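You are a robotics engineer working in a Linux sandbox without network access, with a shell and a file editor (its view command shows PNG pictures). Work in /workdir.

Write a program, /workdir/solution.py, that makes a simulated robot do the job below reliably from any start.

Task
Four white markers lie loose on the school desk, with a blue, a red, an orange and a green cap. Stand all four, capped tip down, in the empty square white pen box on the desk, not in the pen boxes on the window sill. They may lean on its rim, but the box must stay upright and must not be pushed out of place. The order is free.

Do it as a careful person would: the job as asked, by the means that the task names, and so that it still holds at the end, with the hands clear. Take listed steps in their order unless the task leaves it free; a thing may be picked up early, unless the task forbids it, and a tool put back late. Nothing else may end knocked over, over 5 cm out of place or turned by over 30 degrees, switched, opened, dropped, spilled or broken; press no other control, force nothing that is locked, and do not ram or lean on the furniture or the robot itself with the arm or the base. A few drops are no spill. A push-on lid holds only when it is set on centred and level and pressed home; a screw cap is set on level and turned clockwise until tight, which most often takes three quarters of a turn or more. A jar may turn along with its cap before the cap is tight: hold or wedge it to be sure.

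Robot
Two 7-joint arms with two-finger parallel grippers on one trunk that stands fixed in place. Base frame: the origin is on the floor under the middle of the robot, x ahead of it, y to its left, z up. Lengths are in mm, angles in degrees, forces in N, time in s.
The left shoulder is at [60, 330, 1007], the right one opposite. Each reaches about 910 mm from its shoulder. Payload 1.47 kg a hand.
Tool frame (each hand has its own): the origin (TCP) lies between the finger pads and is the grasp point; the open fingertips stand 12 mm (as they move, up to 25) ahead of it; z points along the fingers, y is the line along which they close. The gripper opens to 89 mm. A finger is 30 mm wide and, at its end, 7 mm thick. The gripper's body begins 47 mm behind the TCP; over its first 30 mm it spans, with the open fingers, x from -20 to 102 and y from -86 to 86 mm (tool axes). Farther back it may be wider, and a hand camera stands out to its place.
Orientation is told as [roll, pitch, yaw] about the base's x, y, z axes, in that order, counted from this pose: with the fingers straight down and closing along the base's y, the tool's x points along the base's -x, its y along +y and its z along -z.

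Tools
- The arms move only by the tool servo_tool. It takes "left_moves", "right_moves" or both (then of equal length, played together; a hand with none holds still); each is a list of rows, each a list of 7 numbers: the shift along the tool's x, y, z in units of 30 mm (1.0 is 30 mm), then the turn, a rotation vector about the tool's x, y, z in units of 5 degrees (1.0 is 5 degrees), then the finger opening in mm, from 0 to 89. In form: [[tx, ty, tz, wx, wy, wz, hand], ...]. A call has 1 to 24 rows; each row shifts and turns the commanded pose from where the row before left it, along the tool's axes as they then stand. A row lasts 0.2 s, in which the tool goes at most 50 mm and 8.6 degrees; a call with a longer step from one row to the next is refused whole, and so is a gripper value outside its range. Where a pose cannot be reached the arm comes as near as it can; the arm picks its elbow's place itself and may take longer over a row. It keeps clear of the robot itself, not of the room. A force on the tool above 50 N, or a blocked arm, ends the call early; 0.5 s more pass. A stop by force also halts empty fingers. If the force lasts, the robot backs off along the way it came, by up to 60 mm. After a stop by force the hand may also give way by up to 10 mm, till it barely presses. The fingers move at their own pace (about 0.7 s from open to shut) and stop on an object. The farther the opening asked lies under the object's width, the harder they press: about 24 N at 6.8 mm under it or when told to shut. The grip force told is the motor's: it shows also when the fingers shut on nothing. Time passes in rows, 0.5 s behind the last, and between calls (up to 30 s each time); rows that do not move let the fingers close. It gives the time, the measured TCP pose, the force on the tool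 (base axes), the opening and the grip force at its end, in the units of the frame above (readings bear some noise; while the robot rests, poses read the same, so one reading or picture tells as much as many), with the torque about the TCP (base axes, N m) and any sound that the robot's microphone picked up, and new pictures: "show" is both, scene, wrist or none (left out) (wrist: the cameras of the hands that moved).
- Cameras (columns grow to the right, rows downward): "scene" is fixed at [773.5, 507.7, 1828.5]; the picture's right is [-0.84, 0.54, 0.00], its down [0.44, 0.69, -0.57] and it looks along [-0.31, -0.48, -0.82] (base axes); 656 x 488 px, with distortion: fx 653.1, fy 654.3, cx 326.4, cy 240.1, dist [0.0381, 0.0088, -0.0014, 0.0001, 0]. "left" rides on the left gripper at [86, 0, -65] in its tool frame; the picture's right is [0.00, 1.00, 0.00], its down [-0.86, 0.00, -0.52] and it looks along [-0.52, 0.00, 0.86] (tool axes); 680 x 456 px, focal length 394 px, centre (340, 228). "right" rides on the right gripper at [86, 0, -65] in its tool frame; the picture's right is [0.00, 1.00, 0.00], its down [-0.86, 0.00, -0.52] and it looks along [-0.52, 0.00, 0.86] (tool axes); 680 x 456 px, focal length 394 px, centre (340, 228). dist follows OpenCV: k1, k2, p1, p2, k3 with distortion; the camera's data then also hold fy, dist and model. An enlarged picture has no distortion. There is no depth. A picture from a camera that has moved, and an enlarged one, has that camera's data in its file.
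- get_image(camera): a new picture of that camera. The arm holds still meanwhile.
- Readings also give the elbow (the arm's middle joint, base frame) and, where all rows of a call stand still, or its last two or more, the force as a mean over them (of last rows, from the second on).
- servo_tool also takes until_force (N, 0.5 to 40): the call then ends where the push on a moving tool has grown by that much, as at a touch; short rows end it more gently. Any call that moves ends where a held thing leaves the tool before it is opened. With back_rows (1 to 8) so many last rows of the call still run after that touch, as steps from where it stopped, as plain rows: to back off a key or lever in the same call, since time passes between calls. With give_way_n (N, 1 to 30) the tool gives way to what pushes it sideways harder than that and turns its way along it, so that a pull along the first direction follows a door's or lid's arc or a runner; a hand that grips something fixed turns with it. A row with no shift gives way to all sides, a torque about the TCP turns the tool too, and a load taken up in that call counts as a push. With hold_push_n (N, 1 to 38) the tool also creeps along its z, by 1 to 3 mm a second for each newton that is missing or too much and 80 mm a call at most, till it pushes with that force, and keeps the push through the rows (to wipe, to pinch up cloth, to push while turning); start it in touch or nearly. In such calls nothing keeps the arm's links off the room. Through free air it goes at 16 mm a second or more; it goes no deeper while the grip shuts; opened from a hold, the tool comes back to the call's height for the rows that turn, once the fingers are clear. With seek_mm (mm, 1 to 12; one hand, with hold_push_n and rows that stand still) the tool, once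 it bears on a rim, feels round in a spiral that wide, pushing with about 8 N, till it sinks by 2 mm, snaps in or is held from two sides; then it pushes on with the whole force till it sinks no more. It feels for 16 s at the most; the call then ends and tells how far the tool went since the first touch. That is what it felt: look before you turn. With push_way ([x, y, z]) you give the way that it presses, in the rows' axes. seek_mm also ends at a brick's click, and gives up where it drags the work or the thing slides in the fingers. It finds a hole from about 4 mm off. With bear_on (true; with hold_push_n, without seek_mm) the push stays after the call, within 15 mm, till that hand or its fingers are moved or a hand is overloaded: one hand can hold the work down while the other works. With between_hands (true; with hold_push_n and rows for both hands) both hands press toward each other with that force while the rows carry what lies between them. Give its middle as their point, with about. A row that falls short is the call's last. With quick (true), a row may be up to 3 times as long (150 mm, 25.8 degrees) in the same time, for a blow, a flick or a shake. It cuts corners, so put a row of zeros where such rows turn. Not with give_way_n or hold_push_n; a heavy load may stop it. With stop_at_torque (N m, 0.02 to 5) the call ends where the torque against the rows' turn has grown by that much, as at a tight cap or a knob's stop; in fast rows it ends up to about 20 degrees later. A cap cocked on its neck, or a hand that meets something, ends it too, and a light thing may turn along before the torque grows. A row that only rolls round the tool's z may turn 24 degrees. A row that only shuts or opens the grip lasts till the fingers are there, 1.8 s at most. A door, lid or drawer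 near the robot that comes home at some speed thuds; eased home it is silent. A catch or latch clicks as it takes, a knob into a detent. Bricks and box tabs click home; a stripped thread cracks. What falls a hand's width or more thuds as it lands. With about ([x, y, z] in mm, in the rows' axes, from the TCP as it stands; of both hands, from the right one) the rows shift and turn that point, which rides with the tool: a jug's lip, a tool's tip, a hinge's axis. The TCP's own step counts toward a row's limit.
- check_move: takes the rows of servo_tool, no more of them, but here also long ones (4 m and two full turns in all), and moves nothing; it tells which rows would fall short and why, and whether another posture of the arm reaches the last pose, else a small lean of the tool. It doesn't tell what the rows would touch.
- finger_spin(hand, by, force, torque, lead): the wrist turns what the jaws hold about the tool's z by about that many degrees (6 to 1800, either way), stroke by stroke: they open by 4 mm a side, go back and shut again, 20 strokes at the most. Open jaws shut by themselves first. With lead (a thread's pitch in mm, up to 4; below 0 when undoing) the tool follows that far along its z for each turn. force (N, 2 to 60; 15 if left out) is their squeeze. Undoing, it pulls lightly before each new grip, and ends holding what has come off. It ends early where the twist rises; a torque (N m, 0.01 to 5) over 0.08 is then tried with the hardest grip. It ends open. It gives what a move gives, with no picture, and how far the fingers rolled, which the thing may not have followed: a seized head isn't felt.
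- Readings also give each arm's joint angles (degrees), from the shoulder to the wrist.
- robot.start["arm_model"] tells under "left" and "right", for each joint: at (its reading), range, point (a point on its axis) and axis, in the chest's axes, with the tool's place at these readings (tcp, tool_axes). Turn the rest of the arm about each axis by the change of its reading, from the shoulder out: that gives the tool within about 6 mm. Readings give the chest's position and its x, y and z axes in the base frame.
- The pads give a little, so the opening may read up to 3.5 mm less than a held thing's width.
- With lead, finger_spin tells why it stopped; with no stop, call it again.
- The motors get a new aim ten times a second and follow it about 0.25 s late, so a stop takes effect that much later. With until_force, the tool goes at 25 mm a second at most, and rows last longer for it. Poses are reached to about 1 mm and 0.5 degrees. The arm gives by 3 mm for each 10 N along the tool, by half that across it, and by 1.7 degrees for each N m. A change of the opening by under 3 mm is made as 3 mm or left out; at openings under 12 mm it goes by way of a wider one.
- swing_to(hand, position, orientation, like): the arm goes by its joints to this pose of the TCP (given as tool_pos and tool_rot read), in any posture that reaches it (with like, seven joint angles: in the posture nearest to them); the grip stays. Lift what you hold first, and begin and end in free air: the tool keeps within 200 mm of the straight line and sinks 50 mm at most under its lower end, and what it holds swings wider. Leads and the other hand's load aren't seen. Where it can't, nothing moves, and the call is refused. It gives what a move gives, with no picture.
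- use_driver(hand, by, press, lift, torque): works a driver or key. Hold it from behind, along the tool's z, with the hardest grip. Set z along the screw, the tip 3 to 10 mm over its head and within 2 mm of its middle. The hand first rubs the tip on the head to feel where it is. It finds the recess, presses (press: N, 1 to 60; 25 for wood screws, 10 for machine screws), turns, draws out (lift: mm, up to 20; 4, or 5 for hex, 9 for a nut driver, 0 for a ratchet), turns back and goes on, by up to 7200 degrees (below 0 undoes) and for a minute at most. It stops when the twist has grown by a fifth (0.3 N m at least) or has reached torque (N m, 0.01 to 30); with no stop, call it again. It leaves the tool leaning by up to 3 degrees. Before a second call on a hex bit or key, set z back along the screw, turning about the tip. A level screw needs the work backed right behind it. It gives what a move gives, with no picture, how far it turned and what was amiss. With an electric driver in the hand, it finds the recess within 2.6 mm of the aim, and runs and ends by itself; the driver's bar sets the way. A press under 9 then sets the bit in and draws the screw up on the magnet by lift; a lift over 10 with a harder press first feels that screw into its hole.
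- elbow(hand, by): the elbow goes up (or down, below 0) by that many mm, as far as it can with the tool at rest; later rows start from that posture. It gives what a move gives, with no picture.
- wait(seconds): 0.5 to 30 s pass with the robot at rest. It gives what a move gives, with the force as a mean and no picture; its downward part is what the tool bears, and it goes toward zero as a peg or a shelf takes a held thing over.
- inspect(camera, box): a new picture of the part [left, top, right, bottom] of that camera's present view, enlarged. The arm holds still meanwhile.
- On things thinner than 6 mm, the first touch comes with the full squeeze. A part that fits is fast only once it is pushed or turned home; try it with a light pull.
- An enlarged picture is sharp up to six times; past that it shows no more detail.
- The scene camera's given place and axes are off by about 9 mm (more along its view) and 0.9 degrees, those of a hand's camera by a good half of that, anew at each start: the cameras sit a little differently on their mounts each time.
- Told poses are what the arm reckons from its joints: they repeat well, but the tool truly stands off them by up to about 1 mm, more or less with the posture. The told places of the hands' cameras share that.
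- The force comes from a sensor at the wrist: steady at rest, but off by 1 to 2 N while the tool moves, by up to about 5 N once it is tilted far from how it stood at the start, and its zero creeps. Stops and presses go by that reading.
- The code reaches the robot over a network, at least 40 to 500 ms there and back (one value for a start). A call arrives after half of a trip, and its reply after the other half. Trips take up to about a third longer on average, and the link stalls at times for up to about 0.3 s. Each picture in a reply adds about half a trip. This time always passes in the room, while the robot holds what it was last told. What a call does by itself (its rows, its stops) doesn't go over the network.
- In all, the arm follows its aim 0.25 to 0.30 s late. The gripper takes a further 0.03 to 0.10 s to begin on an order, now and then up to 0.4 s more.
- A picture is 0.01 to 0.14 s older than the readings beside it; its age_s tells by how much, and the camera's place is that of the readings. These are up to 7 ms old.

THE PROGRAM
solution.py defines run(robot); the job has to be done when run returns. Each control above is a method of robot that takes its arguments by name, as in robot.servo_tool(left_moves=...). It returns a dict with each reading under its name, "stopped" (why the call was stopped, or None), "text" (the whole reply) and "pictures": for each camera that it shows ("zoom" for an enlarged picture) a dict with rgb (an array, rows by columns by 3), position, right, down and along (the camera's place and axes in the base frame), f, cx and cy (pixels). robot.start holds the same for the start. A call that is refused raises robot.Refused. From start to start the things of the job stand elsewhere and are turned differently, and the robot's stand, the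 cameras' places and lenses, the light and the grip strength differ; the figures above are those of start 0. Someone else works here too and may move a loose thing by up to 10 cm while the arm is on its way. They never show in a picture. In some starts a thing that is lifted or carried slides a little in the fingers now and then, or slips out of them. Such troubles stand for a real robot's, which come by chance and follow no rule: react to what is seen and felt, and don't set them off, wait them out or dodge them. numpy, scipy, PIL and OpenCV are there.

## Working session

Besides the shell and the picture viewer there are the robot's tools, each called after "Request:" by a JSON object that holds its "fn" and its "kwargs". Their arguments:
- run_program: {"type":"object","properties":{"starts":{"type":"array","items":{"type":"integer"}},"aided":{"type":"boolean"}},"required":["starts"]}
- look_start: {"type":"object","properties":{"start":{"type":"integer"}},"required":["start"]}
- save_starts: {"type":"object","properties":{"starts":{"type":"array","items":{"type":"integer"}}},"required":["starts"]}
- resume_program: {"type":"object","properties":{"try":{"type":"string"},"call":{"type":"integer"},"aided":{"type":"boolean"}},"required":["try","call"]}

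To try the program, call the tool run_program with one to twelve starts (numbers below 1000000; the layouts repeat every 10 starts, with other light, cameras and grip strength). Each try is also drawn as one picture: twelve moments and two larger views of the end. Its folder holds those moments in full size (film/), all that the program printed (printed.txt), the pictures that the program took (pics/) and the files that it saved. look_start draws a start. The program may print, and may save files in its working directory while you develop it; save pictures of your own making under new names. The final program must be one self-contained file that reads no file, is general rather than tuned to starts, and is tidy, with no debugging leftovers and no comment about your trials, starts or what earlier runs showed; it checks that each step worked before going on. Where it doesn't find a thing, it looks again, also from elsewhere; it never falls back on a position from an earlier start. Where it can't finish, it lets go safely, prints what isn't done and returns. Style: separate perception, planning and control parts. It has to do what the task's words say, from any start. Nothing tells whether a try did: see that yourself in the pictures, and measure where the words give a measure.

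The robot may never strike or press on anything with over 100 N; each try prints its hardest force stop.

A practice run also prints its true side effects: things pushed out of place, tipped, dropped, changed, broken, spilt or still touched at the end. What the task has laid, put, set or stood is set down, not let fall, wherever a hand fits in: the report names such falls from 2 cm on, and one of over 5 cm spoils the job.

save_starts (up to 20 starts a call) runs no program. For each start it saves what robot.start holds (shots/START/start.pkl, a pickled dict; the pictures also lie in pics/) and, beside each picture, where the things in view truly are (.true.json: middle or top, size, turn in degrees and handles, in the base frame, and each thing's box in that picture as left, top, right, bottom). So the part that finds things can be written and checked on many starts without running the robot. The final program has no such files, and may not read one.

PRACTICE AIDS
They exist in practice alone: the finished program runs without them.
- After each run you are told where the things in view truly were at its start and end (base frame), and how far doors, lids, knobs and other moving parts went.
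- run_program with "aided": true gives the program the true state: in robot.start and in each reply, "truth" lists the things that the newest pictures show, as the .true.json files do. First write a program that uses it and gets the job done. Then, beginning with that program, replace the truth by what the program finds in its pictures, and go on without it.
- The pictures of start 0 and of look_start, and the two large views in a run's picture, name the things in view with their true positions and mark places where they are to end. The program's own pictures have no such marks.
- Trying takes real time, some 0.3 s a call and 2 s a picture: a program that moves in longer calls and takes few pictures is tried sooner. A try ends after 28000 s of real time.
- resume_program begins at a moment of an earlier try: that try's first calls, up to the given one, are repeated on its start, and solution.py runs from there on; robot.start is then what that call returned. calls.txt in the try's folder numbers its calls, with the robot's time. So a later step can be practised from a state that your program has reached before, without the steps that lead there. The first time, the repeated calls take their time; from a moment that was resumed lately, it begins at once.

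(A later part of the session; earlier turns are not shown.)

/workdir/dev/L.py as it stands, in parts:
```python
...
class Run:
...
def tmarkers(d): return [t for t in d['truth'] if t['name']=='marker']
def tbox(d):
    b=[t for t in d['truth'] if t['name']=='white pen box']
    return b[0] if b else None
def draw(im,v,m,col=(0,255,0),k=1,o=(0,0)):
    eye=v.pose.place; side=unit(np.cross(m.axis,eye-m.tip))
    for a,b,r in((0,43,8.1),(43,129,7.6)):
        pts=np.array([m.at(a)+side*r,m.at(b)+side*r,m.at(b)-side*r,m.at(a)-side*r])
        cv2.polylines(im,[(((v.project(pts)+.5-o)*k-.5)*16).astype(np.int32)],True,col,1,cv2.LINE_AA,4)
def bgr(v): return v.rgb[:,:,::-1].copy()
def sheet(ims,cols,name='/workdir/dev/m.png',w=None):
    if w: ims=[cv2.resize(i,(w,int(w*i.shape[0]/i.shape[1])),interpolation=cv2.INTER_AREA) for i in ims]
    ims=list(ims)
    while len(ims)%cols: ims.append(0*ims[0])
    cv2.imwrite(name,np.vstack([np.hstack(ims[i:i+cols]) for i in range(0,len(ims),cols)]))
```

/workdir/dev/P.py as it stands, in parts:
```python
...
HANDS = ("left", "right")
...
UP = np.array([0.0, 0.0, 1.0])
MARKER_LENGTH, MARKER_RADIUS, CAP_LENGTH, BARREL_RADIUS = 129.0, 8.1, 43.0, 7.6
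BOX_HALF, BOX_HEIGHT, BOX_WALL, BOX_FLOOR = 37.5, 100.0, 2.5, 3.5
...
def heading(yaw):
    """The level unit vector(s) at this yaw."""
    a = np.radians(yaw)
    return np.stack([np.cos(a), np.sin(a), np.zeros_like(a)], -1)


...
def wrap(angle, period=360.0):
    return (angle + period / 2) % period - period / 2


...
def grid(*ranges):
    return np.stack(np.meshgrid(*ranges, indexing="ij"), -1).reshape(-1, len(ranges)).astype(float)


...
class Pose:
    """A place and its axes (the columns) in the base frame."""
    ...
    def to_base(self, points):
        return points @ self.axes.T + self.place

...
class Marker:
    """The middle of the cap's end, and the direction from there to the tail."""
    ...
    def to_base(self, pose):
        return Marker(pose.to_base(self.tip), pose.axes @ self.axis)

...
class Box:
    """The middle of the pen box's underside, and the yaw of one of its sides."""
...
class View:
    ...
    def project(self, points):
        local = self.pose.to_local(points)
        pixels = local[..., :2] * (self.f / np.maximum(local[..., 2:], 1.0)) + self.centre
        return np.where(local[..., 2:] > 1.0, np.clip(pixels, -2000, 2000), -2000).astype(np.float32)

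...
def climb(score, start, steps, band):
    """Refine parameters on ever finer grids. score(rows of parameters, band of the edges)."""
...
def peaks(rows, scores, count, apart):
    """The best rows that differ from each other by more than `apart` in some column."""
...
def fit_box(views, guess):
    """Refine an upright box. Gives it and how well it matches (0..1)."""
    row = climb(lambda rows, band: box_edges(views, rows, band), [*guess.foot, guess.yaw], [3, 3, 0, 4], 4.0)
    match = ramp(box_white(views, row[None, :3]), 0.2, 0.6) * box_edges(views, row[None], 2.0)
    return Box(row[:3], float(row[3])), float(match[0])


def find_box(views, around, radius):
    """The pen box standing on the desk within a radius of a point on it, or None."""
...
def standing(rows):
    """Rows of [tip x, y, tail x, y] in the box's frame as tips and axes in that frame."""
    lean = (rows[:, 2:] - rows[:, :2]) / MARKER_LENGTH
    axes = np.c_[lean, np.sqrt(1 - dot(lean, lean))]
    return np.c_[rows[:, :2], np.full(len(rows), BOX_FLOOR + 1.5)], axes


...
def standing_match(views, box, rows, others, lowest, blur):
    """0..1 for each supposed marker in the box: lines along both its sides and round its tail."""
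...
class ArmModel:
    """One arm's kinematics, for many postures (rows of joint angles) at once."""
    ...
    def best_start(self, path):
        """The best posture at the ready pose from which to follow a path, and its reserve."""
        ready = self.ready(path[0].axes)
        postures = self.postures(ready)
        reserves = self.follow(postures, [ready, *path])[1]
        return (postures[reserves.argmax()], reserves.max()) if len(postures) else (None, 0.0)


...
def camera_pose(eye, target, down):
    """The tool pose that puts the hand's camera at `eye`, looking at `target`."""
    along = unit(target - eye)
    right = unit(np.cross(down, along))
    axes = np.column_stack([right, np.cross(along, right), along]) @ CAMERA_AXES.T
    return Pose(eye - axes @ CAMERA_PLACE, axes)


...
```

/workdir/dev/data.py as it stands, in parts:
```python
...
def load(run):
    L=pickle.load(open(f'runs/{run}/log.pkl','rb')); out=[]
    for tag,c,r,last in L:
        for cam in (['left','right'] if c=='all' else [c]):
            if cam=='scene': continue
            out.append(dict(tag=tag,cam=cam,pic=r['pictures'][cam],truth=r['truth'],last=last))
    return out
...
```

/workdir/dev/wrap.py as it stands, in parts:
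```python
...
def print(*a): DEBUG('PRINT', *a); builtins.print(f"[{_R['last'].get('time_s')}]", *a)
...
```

View /workdir/runs/008_start14/film.png

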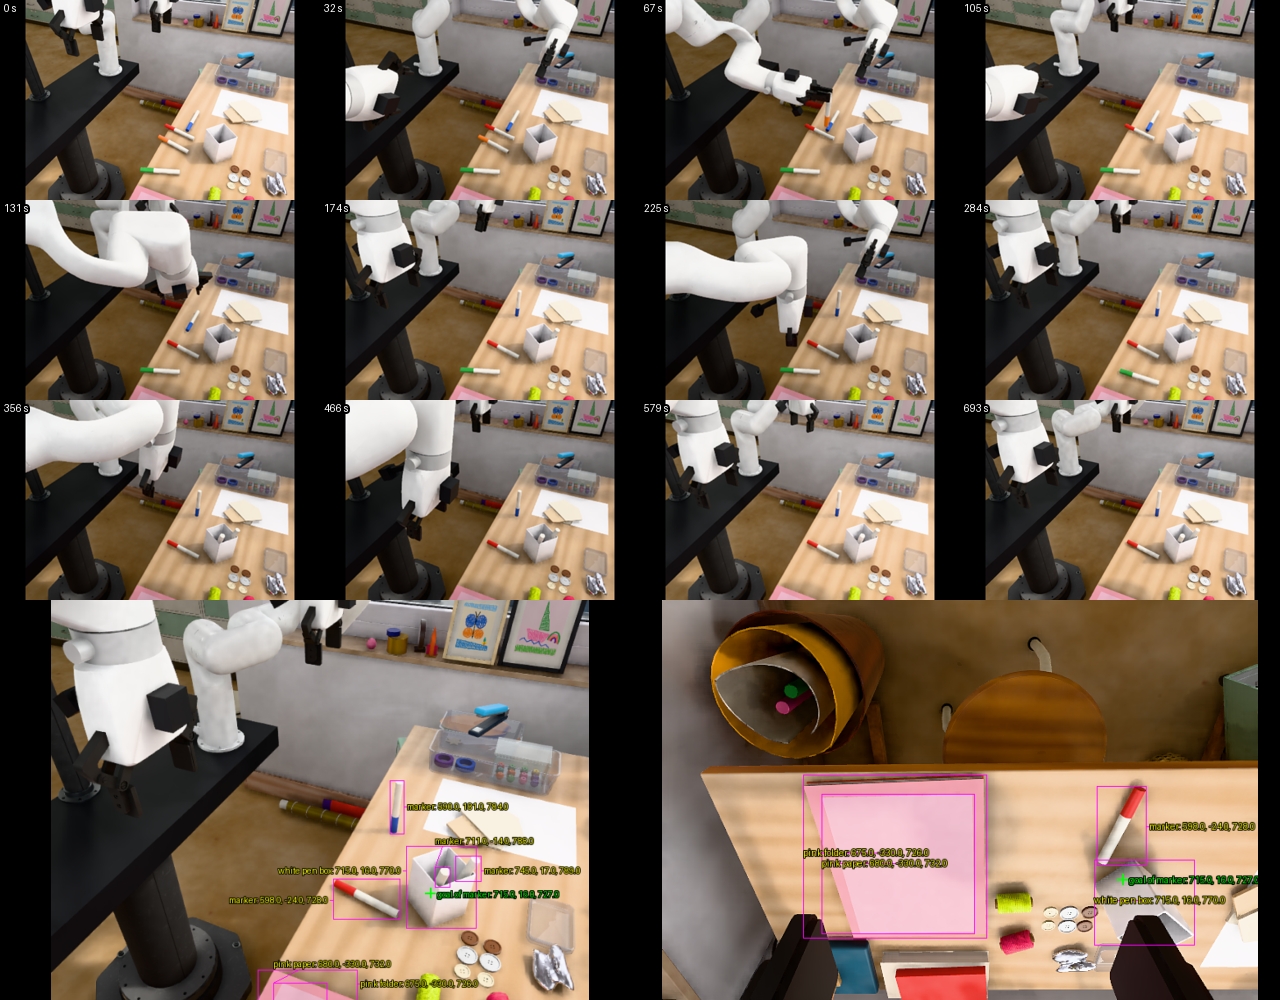

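```bash
cd /workdir; cat > dev/tt.py <<'EOF'
import sys,pickle,numpy as np
# truth changes over a run
for run in sys.argv[1:]:
    L=pickle.load(open(f'/workdir/runs/{run}/log.pkl','rb')); known=[]; print(run)
    for i,(name,k,r,last,st) in enumerate(L):
        for t in r.get('truth') or []:
            if t['name'] in('marker','white pen box') and name in('start','get_image'):
                c=np.array(t['centre'])
                if not any(np.linalg.norm(c-o)<4 for o in known):
                    known.append(c); print('  ',i,'/'.join(st),last['time_s'],t['name'],t['centre'],t.get('yaw'),t.get('tilt'),t.get('size'),t.get('foot_top_z'))
EOF
python3 dev/tt.py 008_start14 008_start8 008_start5; grep -B4 "no longer" runs/008_start14/trace.txt | cut -c1-250
```

```text
008_start14
   0  0.0 marker [587.0, 136.0, 728.0] -4.0 90 [16.0, 16.0, 129.0] [720.0, 736.0]
   0  0.0 white pen box [714.0, 15.0, 770.0] -133.0 0 [75.0, 75.0, 100.0] [720.0, 820.0]
   0  0.0 marker [557.0, 52.0, 728.0] -6.0 90 [16.0, 16.0, 129.0] [720.0, 736.0]
   0  0.0 marker [557.0, -16.0, 728.0] -6.0 90 [16.0, 16.0, 129.0] [720.0, 736.0]
   0  0.0 marker [559.0, -142.0, 728.0] 9.0 90 [16.0, 16.0, 129.0] [720.0, 736.0]
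   37 next_marker/insert/aim/view 68.8 marker [725.0, 17.0, 935.0] 3.0 180 [16.0, 16.0, 129.0] [871.0, 1000.0]
   46 next_marker/view 86.9 marker [744.0, 17.0, 789.0] 4.0 167 [16.0, 16.0, 129.0] [724.0, 853.0]
   59 next_marker/grasp/seen_near/view 113.2 marker [593.0, -16.0, 728.0] -101.0 90 [16.0, 16.0, 129.0] [720.0, 736.0]
   64 look_again/survey/views_from/view 121.9 marker [598.0, -24.0, 728.0] 79.0 90 [16.0, 16.0, 129.0] [720.0, 736.0]
   96 look_again/survey/views_from/view 176.0 marker [590.0, 181.0, 784.0] 0.0 180 [16.0, 16.0, 129.0] [720.0, 849.0]
   139 look_again/survey/views_from/view 254.4 marker [624.0, -137.0, 728.0] -177.0 90 [16.0, 16.0, 129.0] [720.0, 736.0]
   178 next_marker/insert/aim/view 312.8 marker [712.0, 5.0, 934.0] -10.0 178 [16.0, 16.0, 129.0] [870.0, 999.0]
   187 next_marker/view 331.7 marker [711.0, -14.0, 788.0] -9.0 165 [16.0, 16.0, 129.0] [723.0, 854.0]
008_start8
   0  0.0 marker [537.0, 185.0, 728.0] -4.0 90 [16.0, 16.0, 129.0] [720.0, 736.0]
   0  0.0 white pen box [630.0, 21.0, 770.0] -96.0 0 [75.0, 75.0, 100.0] [720.0, 820.0]
   0  0.0 marker [507.0, 102.0, 728.0] -6.0 90 [16.0, 16.0, 129.0] [720.0, 736.0]
   0  0.0 marker [507.0, 34.0, 728.0] -6.0 90 [16.0, 16.0, 129.0] [720.0, 736.0]
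   0  0.0 marker [509.0, -92.0, 728.0] 9.0 90 [16.0, 16.0, 129.0] [720.0, 736.0]
   37 next_marker/insert/aim/view 69.8 marker [634.0, 29.0, 942.0] -3.0 180 [16.0, 16.0, 129.0] [877.0, 1006.0]
   46 next_marker/view 89.5 marker [652.0, 41.0, 789.0] -2.0 166 [16.0, 16.0, 129.0] [723.0, 854.0]
   62 next_marker/grasp/seen_near/view 115.0 marker [584.0, 90.0, 728.0] 74.0 90 [16.0, 16.0, 129.0] [720.0, 736.0]
   94 next_marker/insert/aim/view 172.9 marker [647.0, 11.0, 937.0] 3.0 161 [16.0, 16.0, 129.0] [873.0, 1000.0]
   97 next_marker/insert/aim/view 175.7 marker [632.0, 10.0, 935.0] 3.0 179 [16.0, 16.0, 129.0] [870.0, 999.0]
   106 next_marker/view 194.9 marker [648.0, -4.0, 789.0] 4.0 167 [16.0, 16.0, 129.0] [723.0, 854.0]
   132 next_marker/insert/aim/view 247.6 marker [617.0, 13.0, 943.0] 10.0 180 [16.0, 16.0, 129.0] [878.0, 1007.0]
   141 next_marker/view 266.7 marker [628.0, -1.0, 788.0] 11.0 163 [16.0, 16.0, 129.0] [723.0, 853.0]
008_start5
   0  0.0 marker [637.0, 85.0, 728.0] -4.0 90 [16.0, 16.0, 129.0] [720.0, 736.0]
   0  0.0 white pen box [741.0, -4.0, 770.0] 130.0 0 [75.0, 75.0, 100.0] [720.0, 820.0]
   0  0.0 marker [607.0, 2.0, 728.0] -6.0 90 [16.0, 16.0, 129.0] [720.0, 736.0]
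   0  0.0 marker [607.0, -66.0, 728.0] -6.0 90 [16.0, 16.0, 129.0] [720.0, 736.0]
   0  0.0 marker [609.0, -192.0, 728.0] 9.0 90 [16.0, 16.0, 129.0] [720.0, 736.0]
   39 next_marker/insert/aim/view 69.7 marker [748.0, -4.0, 940.0] -3.0 180 [16.0, 16.0, 129.0] [875.0, 1004.0]
   48 next_marker/view 87.1 marker [772.0, -7.0, 789.0] -2.0 166 [16.0, 16.0, 129.0] [724.0, 853.0]
   61 next_marker/grasp/seen_near/view 107.5 marker [647.0, 153.0, 728.0] -1.0 90 [16.0, 16.0, 129.0] [720.0, 736.0]
   93 next_marker/insert/aim/view 162.7 marker [736.0, 7.0, 938.0] 4.0 177 [16.0, 16.0, 129.0] [873.0, 1003.0]
   103 next_marker/view 181.8 marker [742.0, 25.0, 788.0] 3.0 166 [16.0, 16.0, 129.0] [723.0, 854.0]
   124 next_marker/insert/aim/view 219.1 marker [735.0, -14.0, 937.0] 9.0 180 [16.0, 16.0, 129.0] [872.0, 1001.0]
   133 next_marker/view 236.3 marker [737.0, -33.0, 788.0] 10.0 165 [16.0, 16.0, 129.0] [724.0, 853.0]
   154 next_marker/insert/aim/view 273.3 marker [730.0, -1.0, 938.0] -9.0 179 [16.0, 16.0, 129.0] [873.0, 1002.0]
   163 next_marker/view 290.3 marker [751.0, -13.0, 786.0] -10.0 154 [16.0, 16.0, 129.0] [724.0, 848.0]
87 next_marker/grasp/set_fingers servo left t155.7 p[589.9, 192.7, 747.1] r[0.0, -0.1, 87.3] q[-30, 48, 51, 107, -49, 50, -47] g15.8 F[0.0, 0.2, 0.3] 
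88 next_marker/grasp/seen_near/view get_i left
89 next_marker/move servo left t161.5 p[570.0, 165.8, 866.9] r[-107.5, -89.9, 119.2] q[13, 26, 23, 142, -135, 87, -17] g15.8 F[1.7, 0.6, -1.5] 
90 next_marker/move servo left t163.2 p[569.9, 183.3, 925.3] r[39.6, -90.0, -43.0] q[8, 8, 17, 151, -158, 70, -10] g0.0 F[1.9, 0.4, -1.7] stopped in row 6 (left hand): the held thing left the tool; the comman
PRINT Looking again: the marker is no longer between the fingers.
--
130 next_marker/grasp/move servo right t231.5 p[614.8, -121.9, 748.6] r[0.1, -0.2, 19.7] q[-28, 67, 66, 93, -67, 67, -144] g35.6 F[-0.1, -0.5, 0.0] 
131 next_marker/grasp/set_fingers servo right t232.8 p[614.8, -122.2, 748.6] r[-0.1, -0.2, 19.6] q[-28, 67, 66, 93, -67, 67, -144] g15.8 F[-0.1, -0.5, 0.0] 
132 next_marker/grasp/seen_near/view get_i right
133 next_marker/move servo right t236.6 p[611.4, -136.8, 860.4] r[-0.9, -61.5, 0.2] q[-43, 44, 71, 132, -138, 57, -58] g0.0 F[0.4, -1.8, -0.6] stopped in row 15 (right hand): the held thing left the tool; the comm
PRINT Looking again: the marker is no longer between the fingers.
```

```bash
cd /workdir/dev; cat > a3.py <<'EOF'
from L import *
import glob,os
S=[]
for run in sys.argv[1:]:
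  R=Run(run)
  for k,d in enumerate(R.D):
   if d['st']=='next_marker/view':
    ds=R.D[k:k+3]
    V=[x['v'] for x in ds]; box=find_box(V,R.scene.box.foot,130); box=Box(box.foot,R.scene.box.yaw+wrap(box.yaw-R.scene.box.yaw,90))
    T={tuple(t['centre']):t for t in tmarkers(ds[-1]) if t['centre'][2]>760 and np.linalg.norm(t['centre'][:2]-box.foot[:2])<50}
    print(run,d['i'],(box.foot[:2]-tbox(d)['centre'][:2]).round(1),round(box.foot[2],1),round(fit_box(V,box)[1],2),len(T),[x['st'][12:] for x in ds][1:])
    for v in V: v.layers.clear()
    S.append((run,d['i'],V,box,list(T.values())))
pickle.dump(S,open('stand.pkl','wb'))
EOF
python3 a3.py $(cd ../runs; ls -d 008_*) | cut -c1-80
cat > a4.py <<'EOF'
from L import *
def find(views,box,n):
    rows = grid(*[np.arange(-24, 25, 16)] * 2, *[np.arange(-44, 45, 2.5)] * 2)
    rows = rows[np.abs(rows[:, :2] + (rows[:, 2:] - rows[:, :2]) * 0.76).max(1) < BOX_HALF - MARKER_RADIUS + 3]
    found = [];Q=[]
    def score(rows, band): return P.standing_match(views, box, rows, found, 70, 0.8 * (band > 1))
    while len(found) < n:
        guesses = peaks(rows, P.standing_match(views, box, rows, found, 95, 1.5), 4, [np.inf, np.inf, 6, 6])
        fits = np.array([climb(score, guess, [4, 4, 1, 1], 2.0) for guess in guesses])
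        matches = score(fits, 0.0); Q.append(matches.max())
        tips, axes = standing(fits)
        found.append(Marker(tips[matches.argmax()], axes[matches.argmax()]))
    return found,Q
if __name__=='__main__':
  ims=[]
  for run,i,V,box,T in pickle.load(open('stand.pkl','rb')):
    t0=time.time(); F,Q=find(V,box,len(T)+1)
    print(run,i,len(T),round(time.time()-t0,1),[(round(float(q),2),round(min(np.linalg.norm(m.to_base(box.pose).middle-t['centre']) for t in T))) for m,q in zip(F,Q)],flush=True)
    if len(T)==4 and len(ims)<12:
      for v in V:
        o=(v.project(box.foot+[0,0,85])-150).astype(int); im=cv2.resize(cv2.copyMakeBorder(bgr(v),200,200,200,200,0)[o[1]+200:o[1]+500,o[0]+200:o[0]+500],(450,450),interpolation=cv2.INTER_CUBIC)
        for k,m in enumerate(F): draw(im,v,m.to_base(box.pose),(0,255,0) if k<len(T) else (0,0,255),1.5,o)
        ims.append(im)
  sheet(ims,3)
EOF
python3 a4.py
```

```text
008_start0 46 [-0.5  0.9] 719.1 0.68 1 ['views_from/view', 'views_from/view']
008_start0 81 [-0.1  0.5] 719.1 0.65 2 ['views_from/view', 'views_from/view']
008_start0 116 [-1.  -0.1] 719.1 0.66 3 ['views_from/view', 'views_from/view']
008_start0 151 [-0.6 -0.3] 719.1 0.67 4 ['views_from/view', 'views_from/view']
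008_start1 46 [-0.2  1.7] 719.1 0.55 1 ['grasp/view', 'grasp/seen_near/view']
008_start1 76 [0.  1.1] 719.1 0.59 2 ['grasp/view', 'grasp/seen_near/view']
008_start1 106 [-0.6  1.7] 719.1 0.61 3 ['grasp/view', 'grasp/seen_near/view']
008_start1 137 [-1.   1.9] 719.1 0.62 4 []
008_start14 46 [1.  2.6] 720.7 0.59 1 ['grasp/view', 'grasp/seen_near/view']
008_start14 187 [1.  0.9] 720.7 0.58 2 ['urvey/views_from/view', 'urvey/views_fr
008_start2 46 [2.2 2.3] 720.4 0.58 1 ['grasp/view', 'grasp/seen_near/view']
008_start2 76 [1.3 2.4] 720.4 0.57 2 ['grasp/view', 'grasp/seen_near/view']
008_start2 106 [0.6 3.1] 720.4 0.58 3 ['grasp/view', 'grasp/seen_near/view']
008_start2 136 [1.2 2. ] 720.4 0.58 4 []
008_start3 46 [-0.8  1.5] 720.5 0.62 1 ['grasp/view', 'grasp/seen_near/view']
008_start3 76 [0.1 1.3] 720.5 0.59 2 ['grasp/view', 'grasp/seen_near/view']
008_start3 106 [-0.7  1.5] 720.5 0.66 3 ['grasp/view', 'grasp/seen_near/view']
008_start3 139 [-0.3  1.5] 720.5 0.65 4 []
008_start5 48 [-0.9  2.2] 719.6 0.66 1 ['grasp/view', 'grasp/seen_near/view']
008_start5 103 [-0.9  1.7] 719.6 0.62 2 ['grasp/view', 'grasp/seen_near/view']
008_start5 133 [-0.9  1.7] 719.6 0.61 3 ['grasp/view', 'grasp/seen_near/view']
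008_start5 163 [-0.4  0.2] 719.6 0.59 4 []
008_start6 46 [-0.4  0.8] 719.9 0.46 1 ['grasp/view', 'grasp/seen_near/view']
008_start6 76 [-0.   0.4] 719.9 0.47 2 ['grasp/view', 'grasp/seen_near/view']
008_start6 106 [ 0.3 -0.3] 719.9 0.5 3 ['grasp/view', 'grasp/seen_near/view']
008_start6 136 [3.1 1.7] 719.9 0.58 4 []
008_start7 46 [-1.5 -0.6] 719.3 0.58 1 ['grasp/view', 'grasp/seen_near/view']
008_start7 76 [-0.6 -0.8] 719.3 0.6 2 ['grasp/view', 'grasp/seen_near/view']
008_start7 106 [-1.4 -0.3] 719.3 0.58 3 ['grasp/view', 'grasp/seen_near/view']
008_start7 136 [-1.5 -0.4] 719.3 0.63 4 []
008_start8 46 [-1.3 -0.7] 720.4 0.67 1 ['views_from/view', 'views_from/view']
008_start8 106 [-1.  -1.8] 720.4 0.67 2 ['views_from/view', 'views_from/view']
008_start8 141 [-0.7 -0.8] 720.4 0.63 3 ['views_from/view', 'views_from/view']
008_start9 46 [1.8 2.1] 720.7 0.55 1 ['grasp/view', 'grasp/seen_near/view']
008_start9 76 [0.8 2.9] 720.7 0.54 2 ['grasp/view', 'grasp/seen_near/view']
008_start9 106 [1.4 1.8] 720.7 0.56 3 ['grasp/view', 'grasp/seen_near/view']
008_start9 136 [2.3 3.4] 720.7 0.58 4 []
008_start0 46 1 1.8 [(0.65, 4), (0.38, 24)]
008_start0 81 2 2.9 [(0.64, 5), (0.58, 3), (0.35, 11)]
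008_start0 116 3 4.5 [(0.78, 2), (0.77, 3), (0.57, 6), (0.41, 12)]
008_start0 151 4 5.9 [(0.75, 4), (0.65, 2), (0.59, 12), (0.48, 3), (0.47, 18)]
008_start1 46 1 1.8 [(0.65, 6), (0.32, 35)]
008_start1 76 2 2.9 [(0.76, 2), (0.65, 3), (0.37, 38)]
008_start1 106 3 4.2 [(0.77, 3), (0.69, 4), (0.54, 8), (0.32, 27)]
008_start1 137 4 2.0 [(0.79, 3), (0.76, 3), (0.51, 8), (0.25, 23), (0.25, 15)]
008_start14 46 1 1.8 [(0.7, 3), (0.29, 32)]
008_start14 187 2 2.8 [(0.82, 2), (0.66, 2), (0.41, 26)]
008_start2 46 1 1.8 [(0.76, 5), (0.32, 35)]
008_start2 76 2 3.0 [(0.75, 3), (0.71, 4), (0.33, 29)]
008_start2 106 3 4.2 [(0.73, 3), (0.66, 11), (0.58, 10), (0.36, 27)]
008_start2 136 4 1.9 [(0.76, 3), (0.74, 5), (0.56, 10), (0.28, 19), (0.26, 28)]
008_start3 46 1 1.8 [(0.51, 6), (0.32, 50)]
008_start3 76 2 2.8 [(0.77, 1), (0.64, 1), (0.33, 26)]
008_start3 106 3 4.4 [(0.73, 1), (0.74, 10), (0.71, 2), (0.34, 29)]
008_start3 139 4 2.2 [(0.74, 4), (0.72, 3), (0.57, 3), (0.39, 2), (0.39, 19)]
008_start5 48 1 1.8 [(0.53, 7), (0.38, 44)]
008_start5 103 2 3.0 [(0.61, 2), (0.58, 1), (0.33, 40)]
008_start5 133 3 4.4 [(0.7, 2), (0.61, 2), (0.51, 2), (0.3, 33)]
008_start5 163 4 2.1 [(0.74, 2), (0.71, 4), (0.63, 11), (0.3, 14), (0.28, 22)]
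008_start6 46 1 2.0 [(0.42, 4), (0.28, 15)]
008_start6 76 2 3.0 [(0.49, 19), (0.52, 12), (0.26, 29)]
008_start6 106 3 4.4 [(0.66, 1), (0.52, 1), (0.44, 4), (0.3, 22)]
008_start6 136 4 2.1 [(0.78, 6), (0.69, 2), (0.44, 3), (0.28, 15), (0.31, 23)]
008_start7 46 1 1.8 [(0.69, 2), (0.31, 19)]
008_start7 76 2 3.0 [(0.72, 3), (0.72, 2), (0.33, 17)]
008_start7 106 3 4.4 [(0.75, 4), (0.72, 2), (0.48, 5), (0.32, 25)]
008_start7 136 4 2.2 [(0.85, 3), (0.81, 4), (0.48, 6), (0.25, 31), (0.25, 20)]
008_start8 46 1 1.8 [(0.77, 1), (0.45, 17)]
008_start8 106 2 2.8 [(0.68, 2), (0.63, 2), (0.45, 7)]
008_start8 141 3 4.1 [(0.76, 1), (0.71, 2), (0.72, 1), (0.42, 15)]
008_start9 46 1 1.8 [(0.61, 6), (0.29, 43)]
008_start9 76 2 2.9 [(0.75, 2), (0.61, 6), (0.33, 24)]
008_start9 106 3 4.3 [(0.69, 3), (0.6, 7), (0.59, 4), (0.29, 25)]
008_start9 136 4 2.1 [(0.8, 5), (0.64, 7), (0.47, 18), (0.39, 9), (0.31, 16)]
```

```bash
cd /workdir; sed -n 40,54p runs/008_start1/trace.txt | cut -c1-330;  sed -n 44,50p runs/008_start7/trace.txt | cut -c1-330
```

```text
40 next_marker/insert/feel servo left t77.6 p[728.8, 14.2, 912.9] r[166.3, -89.7, -169.0] q[5, 45, 33, 103, -153, 67, -37] g16.0 F[-0.1, 1.1, -0.1] 
41 next_marker/insert/feel servo left t80.7 p[753.8, 27.6, 863.4] r[-24.3, -79.2, 21.1] q[3, 50, 33, 96, -151, 54, -36] g16.0 F[-0.2, 0.9, 0.3] 
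42 next_marker/insert/feel servo left t83.4 p[754.0, 27.2, 848.0] r[-21.9, -79.2, 18.7] q[2, 53, 33, 95, -152, 56, -36] g16.0 F[0.2, 1.0, 1.3] stopped in row 9 (left hand): the force on the tool changed by as much
43 next_marker/insert/set_fingers servo left t84.8 p[753.9, 27.2, 848.0] r[-21.8, -79.2, 18.6] q[2, 53, 33, 95, -152, 56, -36] g26.0 F[0.0, 0.9, 0.2] 
44 next_marker/insert/move servo left t87.2 p[694.5, 31.6, 968.1] r[-21.9, -79.1, 18.5] q[-3, 30, 39, 110, -140, 51, -39] g26.0 F[-0.1, 0.8, 0.3] 
45 next_marker/park/move servo left t90.5 p[399.5, 239.3, 1067.2] r[0.1, -0.2, 0.1] q[13, -25, 2, 125, 0, 80, -166] g26.0 F[-0.1, 0.1, 0.3] 
46 next_marker/view get_i right
47 next_marker/views_from/get_ready/park/move servo right t93.7 p[399.7, -240.4, 1066.3] r[0.0, 0.1, -7.5] q[82, -43, -46, 123, -29, 90, -128] g88.8 F[0.0, -0.3, -0.2] 
48 next_marker/views_from/get_ready swing right t96.3 p[400.0, -239.7, 1067.0] r[33.7, 35.4, -38.6] q[4, -23, -16, 132, 40, 84, -149] g88.8 F[0.7, -0.3, -0.1] 
49 next_marker/views_from/get_ready/reaches check right right hand would fall short: row 2 (row 2: the arm is stretched; short by 38.0 mm and 13.0 degrees; no clear posture reaches the last pose from here; it does with the tool turned by [13.0, -22.0, -16.
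50 next_marker/prepare/get_ready swing right t101.1 p[399.6, -240.4, 1067.7] r[0.1, 0.2, -11.2] q[-79, 58, 129, 120, -42, 102, -111] g88.8 F[0.3, -0.3, 0.0] 
51 next_marker/prepare/get_ready/reaches check right every row is in reach
52 next_marker/prepare/watch/get_ready swing left t104.0 p[399.9, 239.5, 1066.3] r[-59.1, 12.3, 0.3] q[75, -72, -67, 135, -6, 68, -148] g26.0 F[0.6, 0.4, -0.2] 
53 next_marker/prepare/watch/get_ready/reaches check left every row is in reach
54 next_marker/prepare/watch/move servo left t106.7 p[691.3, 181.3, 957.9] r[-59.0, 12.0, 0.9] q[135, -76, -98, 73, -15, 71, -159] g88.8 F[0.6, 0.7, -0.4] 
44 next_marker/insert/move servo left t84.0 p[652.1, 54.2, 969.2] r[-25.4, -77.9, 21.6] q[-18, 26, 54, 122, -141, 54, -38] g25.6 F[-3.0, 2.9, 0.3] 
45 next_marker/park/move servo left t87.1 p[399.4, 238.8, 1067.1] r[-0.5, 0.3, 1.2] q[14, -25, 0, 124, 1, 80, -164] g25.6 F[0.1, -0.2, 0.7] 
46 next_marker/view get_i right
47 next_marker/views_from/get_ready/park/move servo right t89.9 p[400.2, -239.9, 1067.0] r[-0.2, 0.0, -7.4] q[79, -41, -45, 123, -28, 89, -130] g88.7 F[-0.7, 0.5, 0.5] 
48 next_marker/views_from/get_ready swing right t92.8 p[399.9, -239.7, 1067.4] r[33.8, 35.2, -38.6] q[97, 40, -131, 128, 63, 116, -171] g88.7 F[-0.6, -0.4, -1.2] 
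49 next_marker/views_from/get_ready/reaches check right right hand would fall short: row 2 (row 2: the arm is stretched; short by 19.0 mm and 7.0 degrees; no clear posture reaches the last pose from here; it does with the tool turned by [13.0, -22.0, -16.0
50 next_marker/prepare/get_ready swing right t99.7 p[399.9, -240.6, 1067.3] r[-0.1, 0.0, -12.6] q[-79, 58, 129, 120, -42, 102, -110] g88.7 F[-0.3, 0.2, 0.2] 
```

View /workdir/dev/m.png

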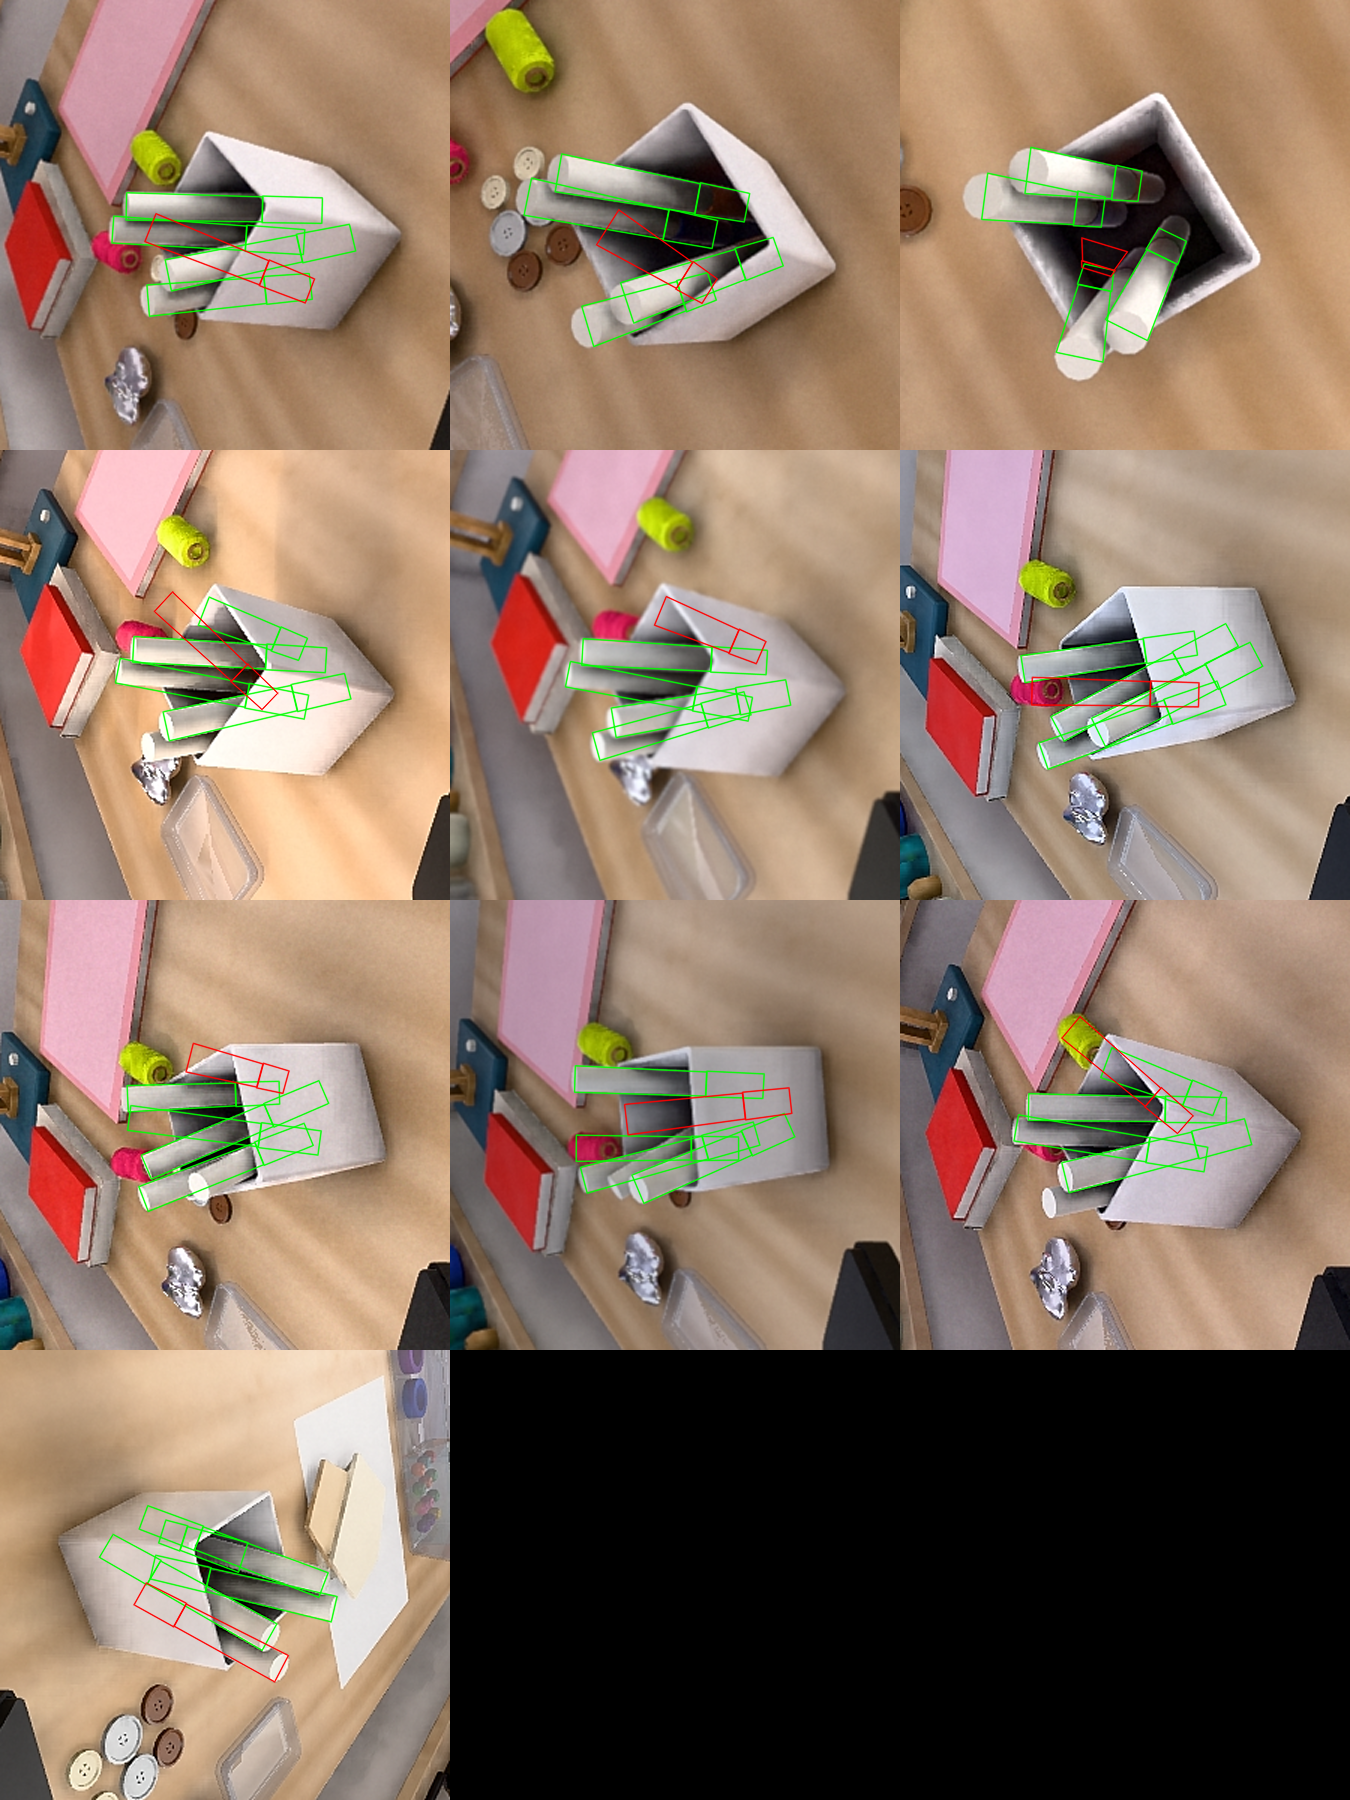

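```bash
cd /workdir/dev; cat t6.py; cat > a5.py <<'EOF'
from L import *
BOX=[(628,-8),(745,2),(773,-22),(723,50),(759,90),(630,21),(800,0),(600,100)]
d=pickle.load(open('/workdir/shots/0/start.pkl','rb'))
chest=Pose(np.array(d['chest position']),np.array(d['chest axes']).T)
M={h:ArmModel(h,d['arm_model'][h],chest) for h in HANDS}
for dist,bear,h,ahead,down in [(40,170,320,60,90),(40,170,320,100,90),(70,170,320,80,90),(70,170,320,0,90),(70,170,320,80,130),(40,170,320,60,130),(20,170,320,60,160),(20,170,320,0,180),(100,170,320,60,90)]:
    out=[]
    for b in BOX:
        foot=np.array([*b,720.]); r=[]
        for hand in HANDS:
            m=M[hand]; p=camera_pose(foot+heading(bear*m.side)*dist+UP*h,foot+[ahead,0,80],heading(down*m.side))
            r.append(round(m.best_start([p])[1]))
        out.append(tuple(r))
    print((dist,bear,h,ahead,down),(p.place-foot).round(),(p.to_base(np.array([0,0,-200]))-foot).round(),out)
EOF
python3 a5.py
```

```text
import sys; sys.path.insert(0,'dev')
from t1 import *
import json,pickle
np.set_printoptions(linewidth=200,suppress=True)
def world(n):
    d=pickle.load(open(f'shots/{n}/start.pkl','rb'))
    chest=Pose(np.array(d['chest position']),np.array(d['chest axes']).T)
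    models={h:ArmModel(h,d['arm_model'][h],chest) for h in HANDS}
    tr=[]
    for f in glob.glob(f'shots/{n}/pics/*.true.json'):
        j=json.load(open(f)); tr+=j if isinstance(j,list) else j['things']
    T,b=truths({'truth':tr})
    return d,models,Scene(720.,Box(np.array([*b['centre'][:2],720.]),wrap(b['yaw'],90)),{c:Marker(T[c]-heading(YAW[c])*64.5,heading(YAW[c])) for c in T},[])
if __name__=='__main__':
  for n in range(10):
    d,models,S=world(n); print(n,S.box)
    print('  survey',[round(models[h].best_start(survey_poses(models[h],w))[1]) for h in HANDS for w in (0,1)])
    for k,c in enumerate(sorted(S.lying,key=lambda c:np.linalg.norm(S.lying[c].middle-S.box.foot))):
        t0=time.time(); p=best_plan(plans_to_box(S,models,c)); t=time.time()-t0
        if p is None: print('  ',c,None,round(t,1))
        else:
            print('  ',c,p.hand,p.posture.round(),'merit',round(p.merit),'h',round(p.carry.height-720),p.carry.pivot,p.carry.spans[0],'spot',round(np.linalg.norm((p.held.to_base(p.carry.goal).tip-S.lying[c].tip)[:2])),'slot',openings(S,p.hand,p.held,c)[0][:2],'b',round(yaw_of(p.carry.goal.axes[:,2])),'t',round(t,1))
        sl=openings(S,'left',grasp_of(9,0),c)[0].copy(); sl[2:]+=unit(sl[2:]-sl[:2])*5
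        del S.lying[c]; S.standing.append(Marker(*[a[0] for a in standing(sl[None])]))
(40, 170, 320, 60, 90) [ -1. -44. 227.] [ -65. -152.  382.] [(30, 30), (30, 30), (27, 28), (30, 30), (29, 25), (30, 30), (24, 24), (30, 30)]
(40, 170, 320, 100, 90) [ 11. -44. 233.] [ -73. -152.  378.] [(30, 30), (30, 30), (28, 28), (30, 30), (30, 27), (30, 30), (25, 25), (30, 30)]
(70, 170, 320, 80, 90) [-15. -48. 234.] [-103. -159.  375.] [(30, 30), (30, 30), (29, 30), (30, 30), (30, 29), (30, 30), (29, 29), (30, 29)]
(70, 170, 320, 0, 90) [-41. -47. 222.] [ -87. -159.  381.] [(30, 30), (30, 30), (29, 29), (30, 30), (30, 29), (30, 30), (27, 27), (30, 30)]
(70, 170, 320, 80, 130) [-35. -40. 221.] [-175. -131.  332.] [(15, 15), (17, 17), (17, 19), (17, 15), (19, 17), (15, 14), (19, 19), (15, 14)]
(40, 170, 320, 60, 130) [-24. -36. 217.] [-147. -122.  349.] [(22, 22), (24, 24), (24, 24), (24, 23), (24, 18), (22, 22), (24, 24), (22, 21)]
(20, 170, 320, 60, 160) [-24. -16. 213.] [-169.  -55.  344.] [(20, 21), (20, 20), (20, 22), (22, 19), (22, 18), (20, 20), (22, 22), (21, 18)]
(20, 170, 320, 0, 180) [-51.  -2. 217.] [-168.   -4.  379.] [(30, 30), (30, 30), (29, 30), (30, 30), (30, 27), (30, 30), (29, 29), (30, 29)]
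(100, 170, 320, 60, 90) [-42. -51. 235.] [-133. -165.  372.] [(29, 29), (30, 30), (30, 30), (30, 30), (30, 30), (29, 29), (30, 30), (27, 28)]
```

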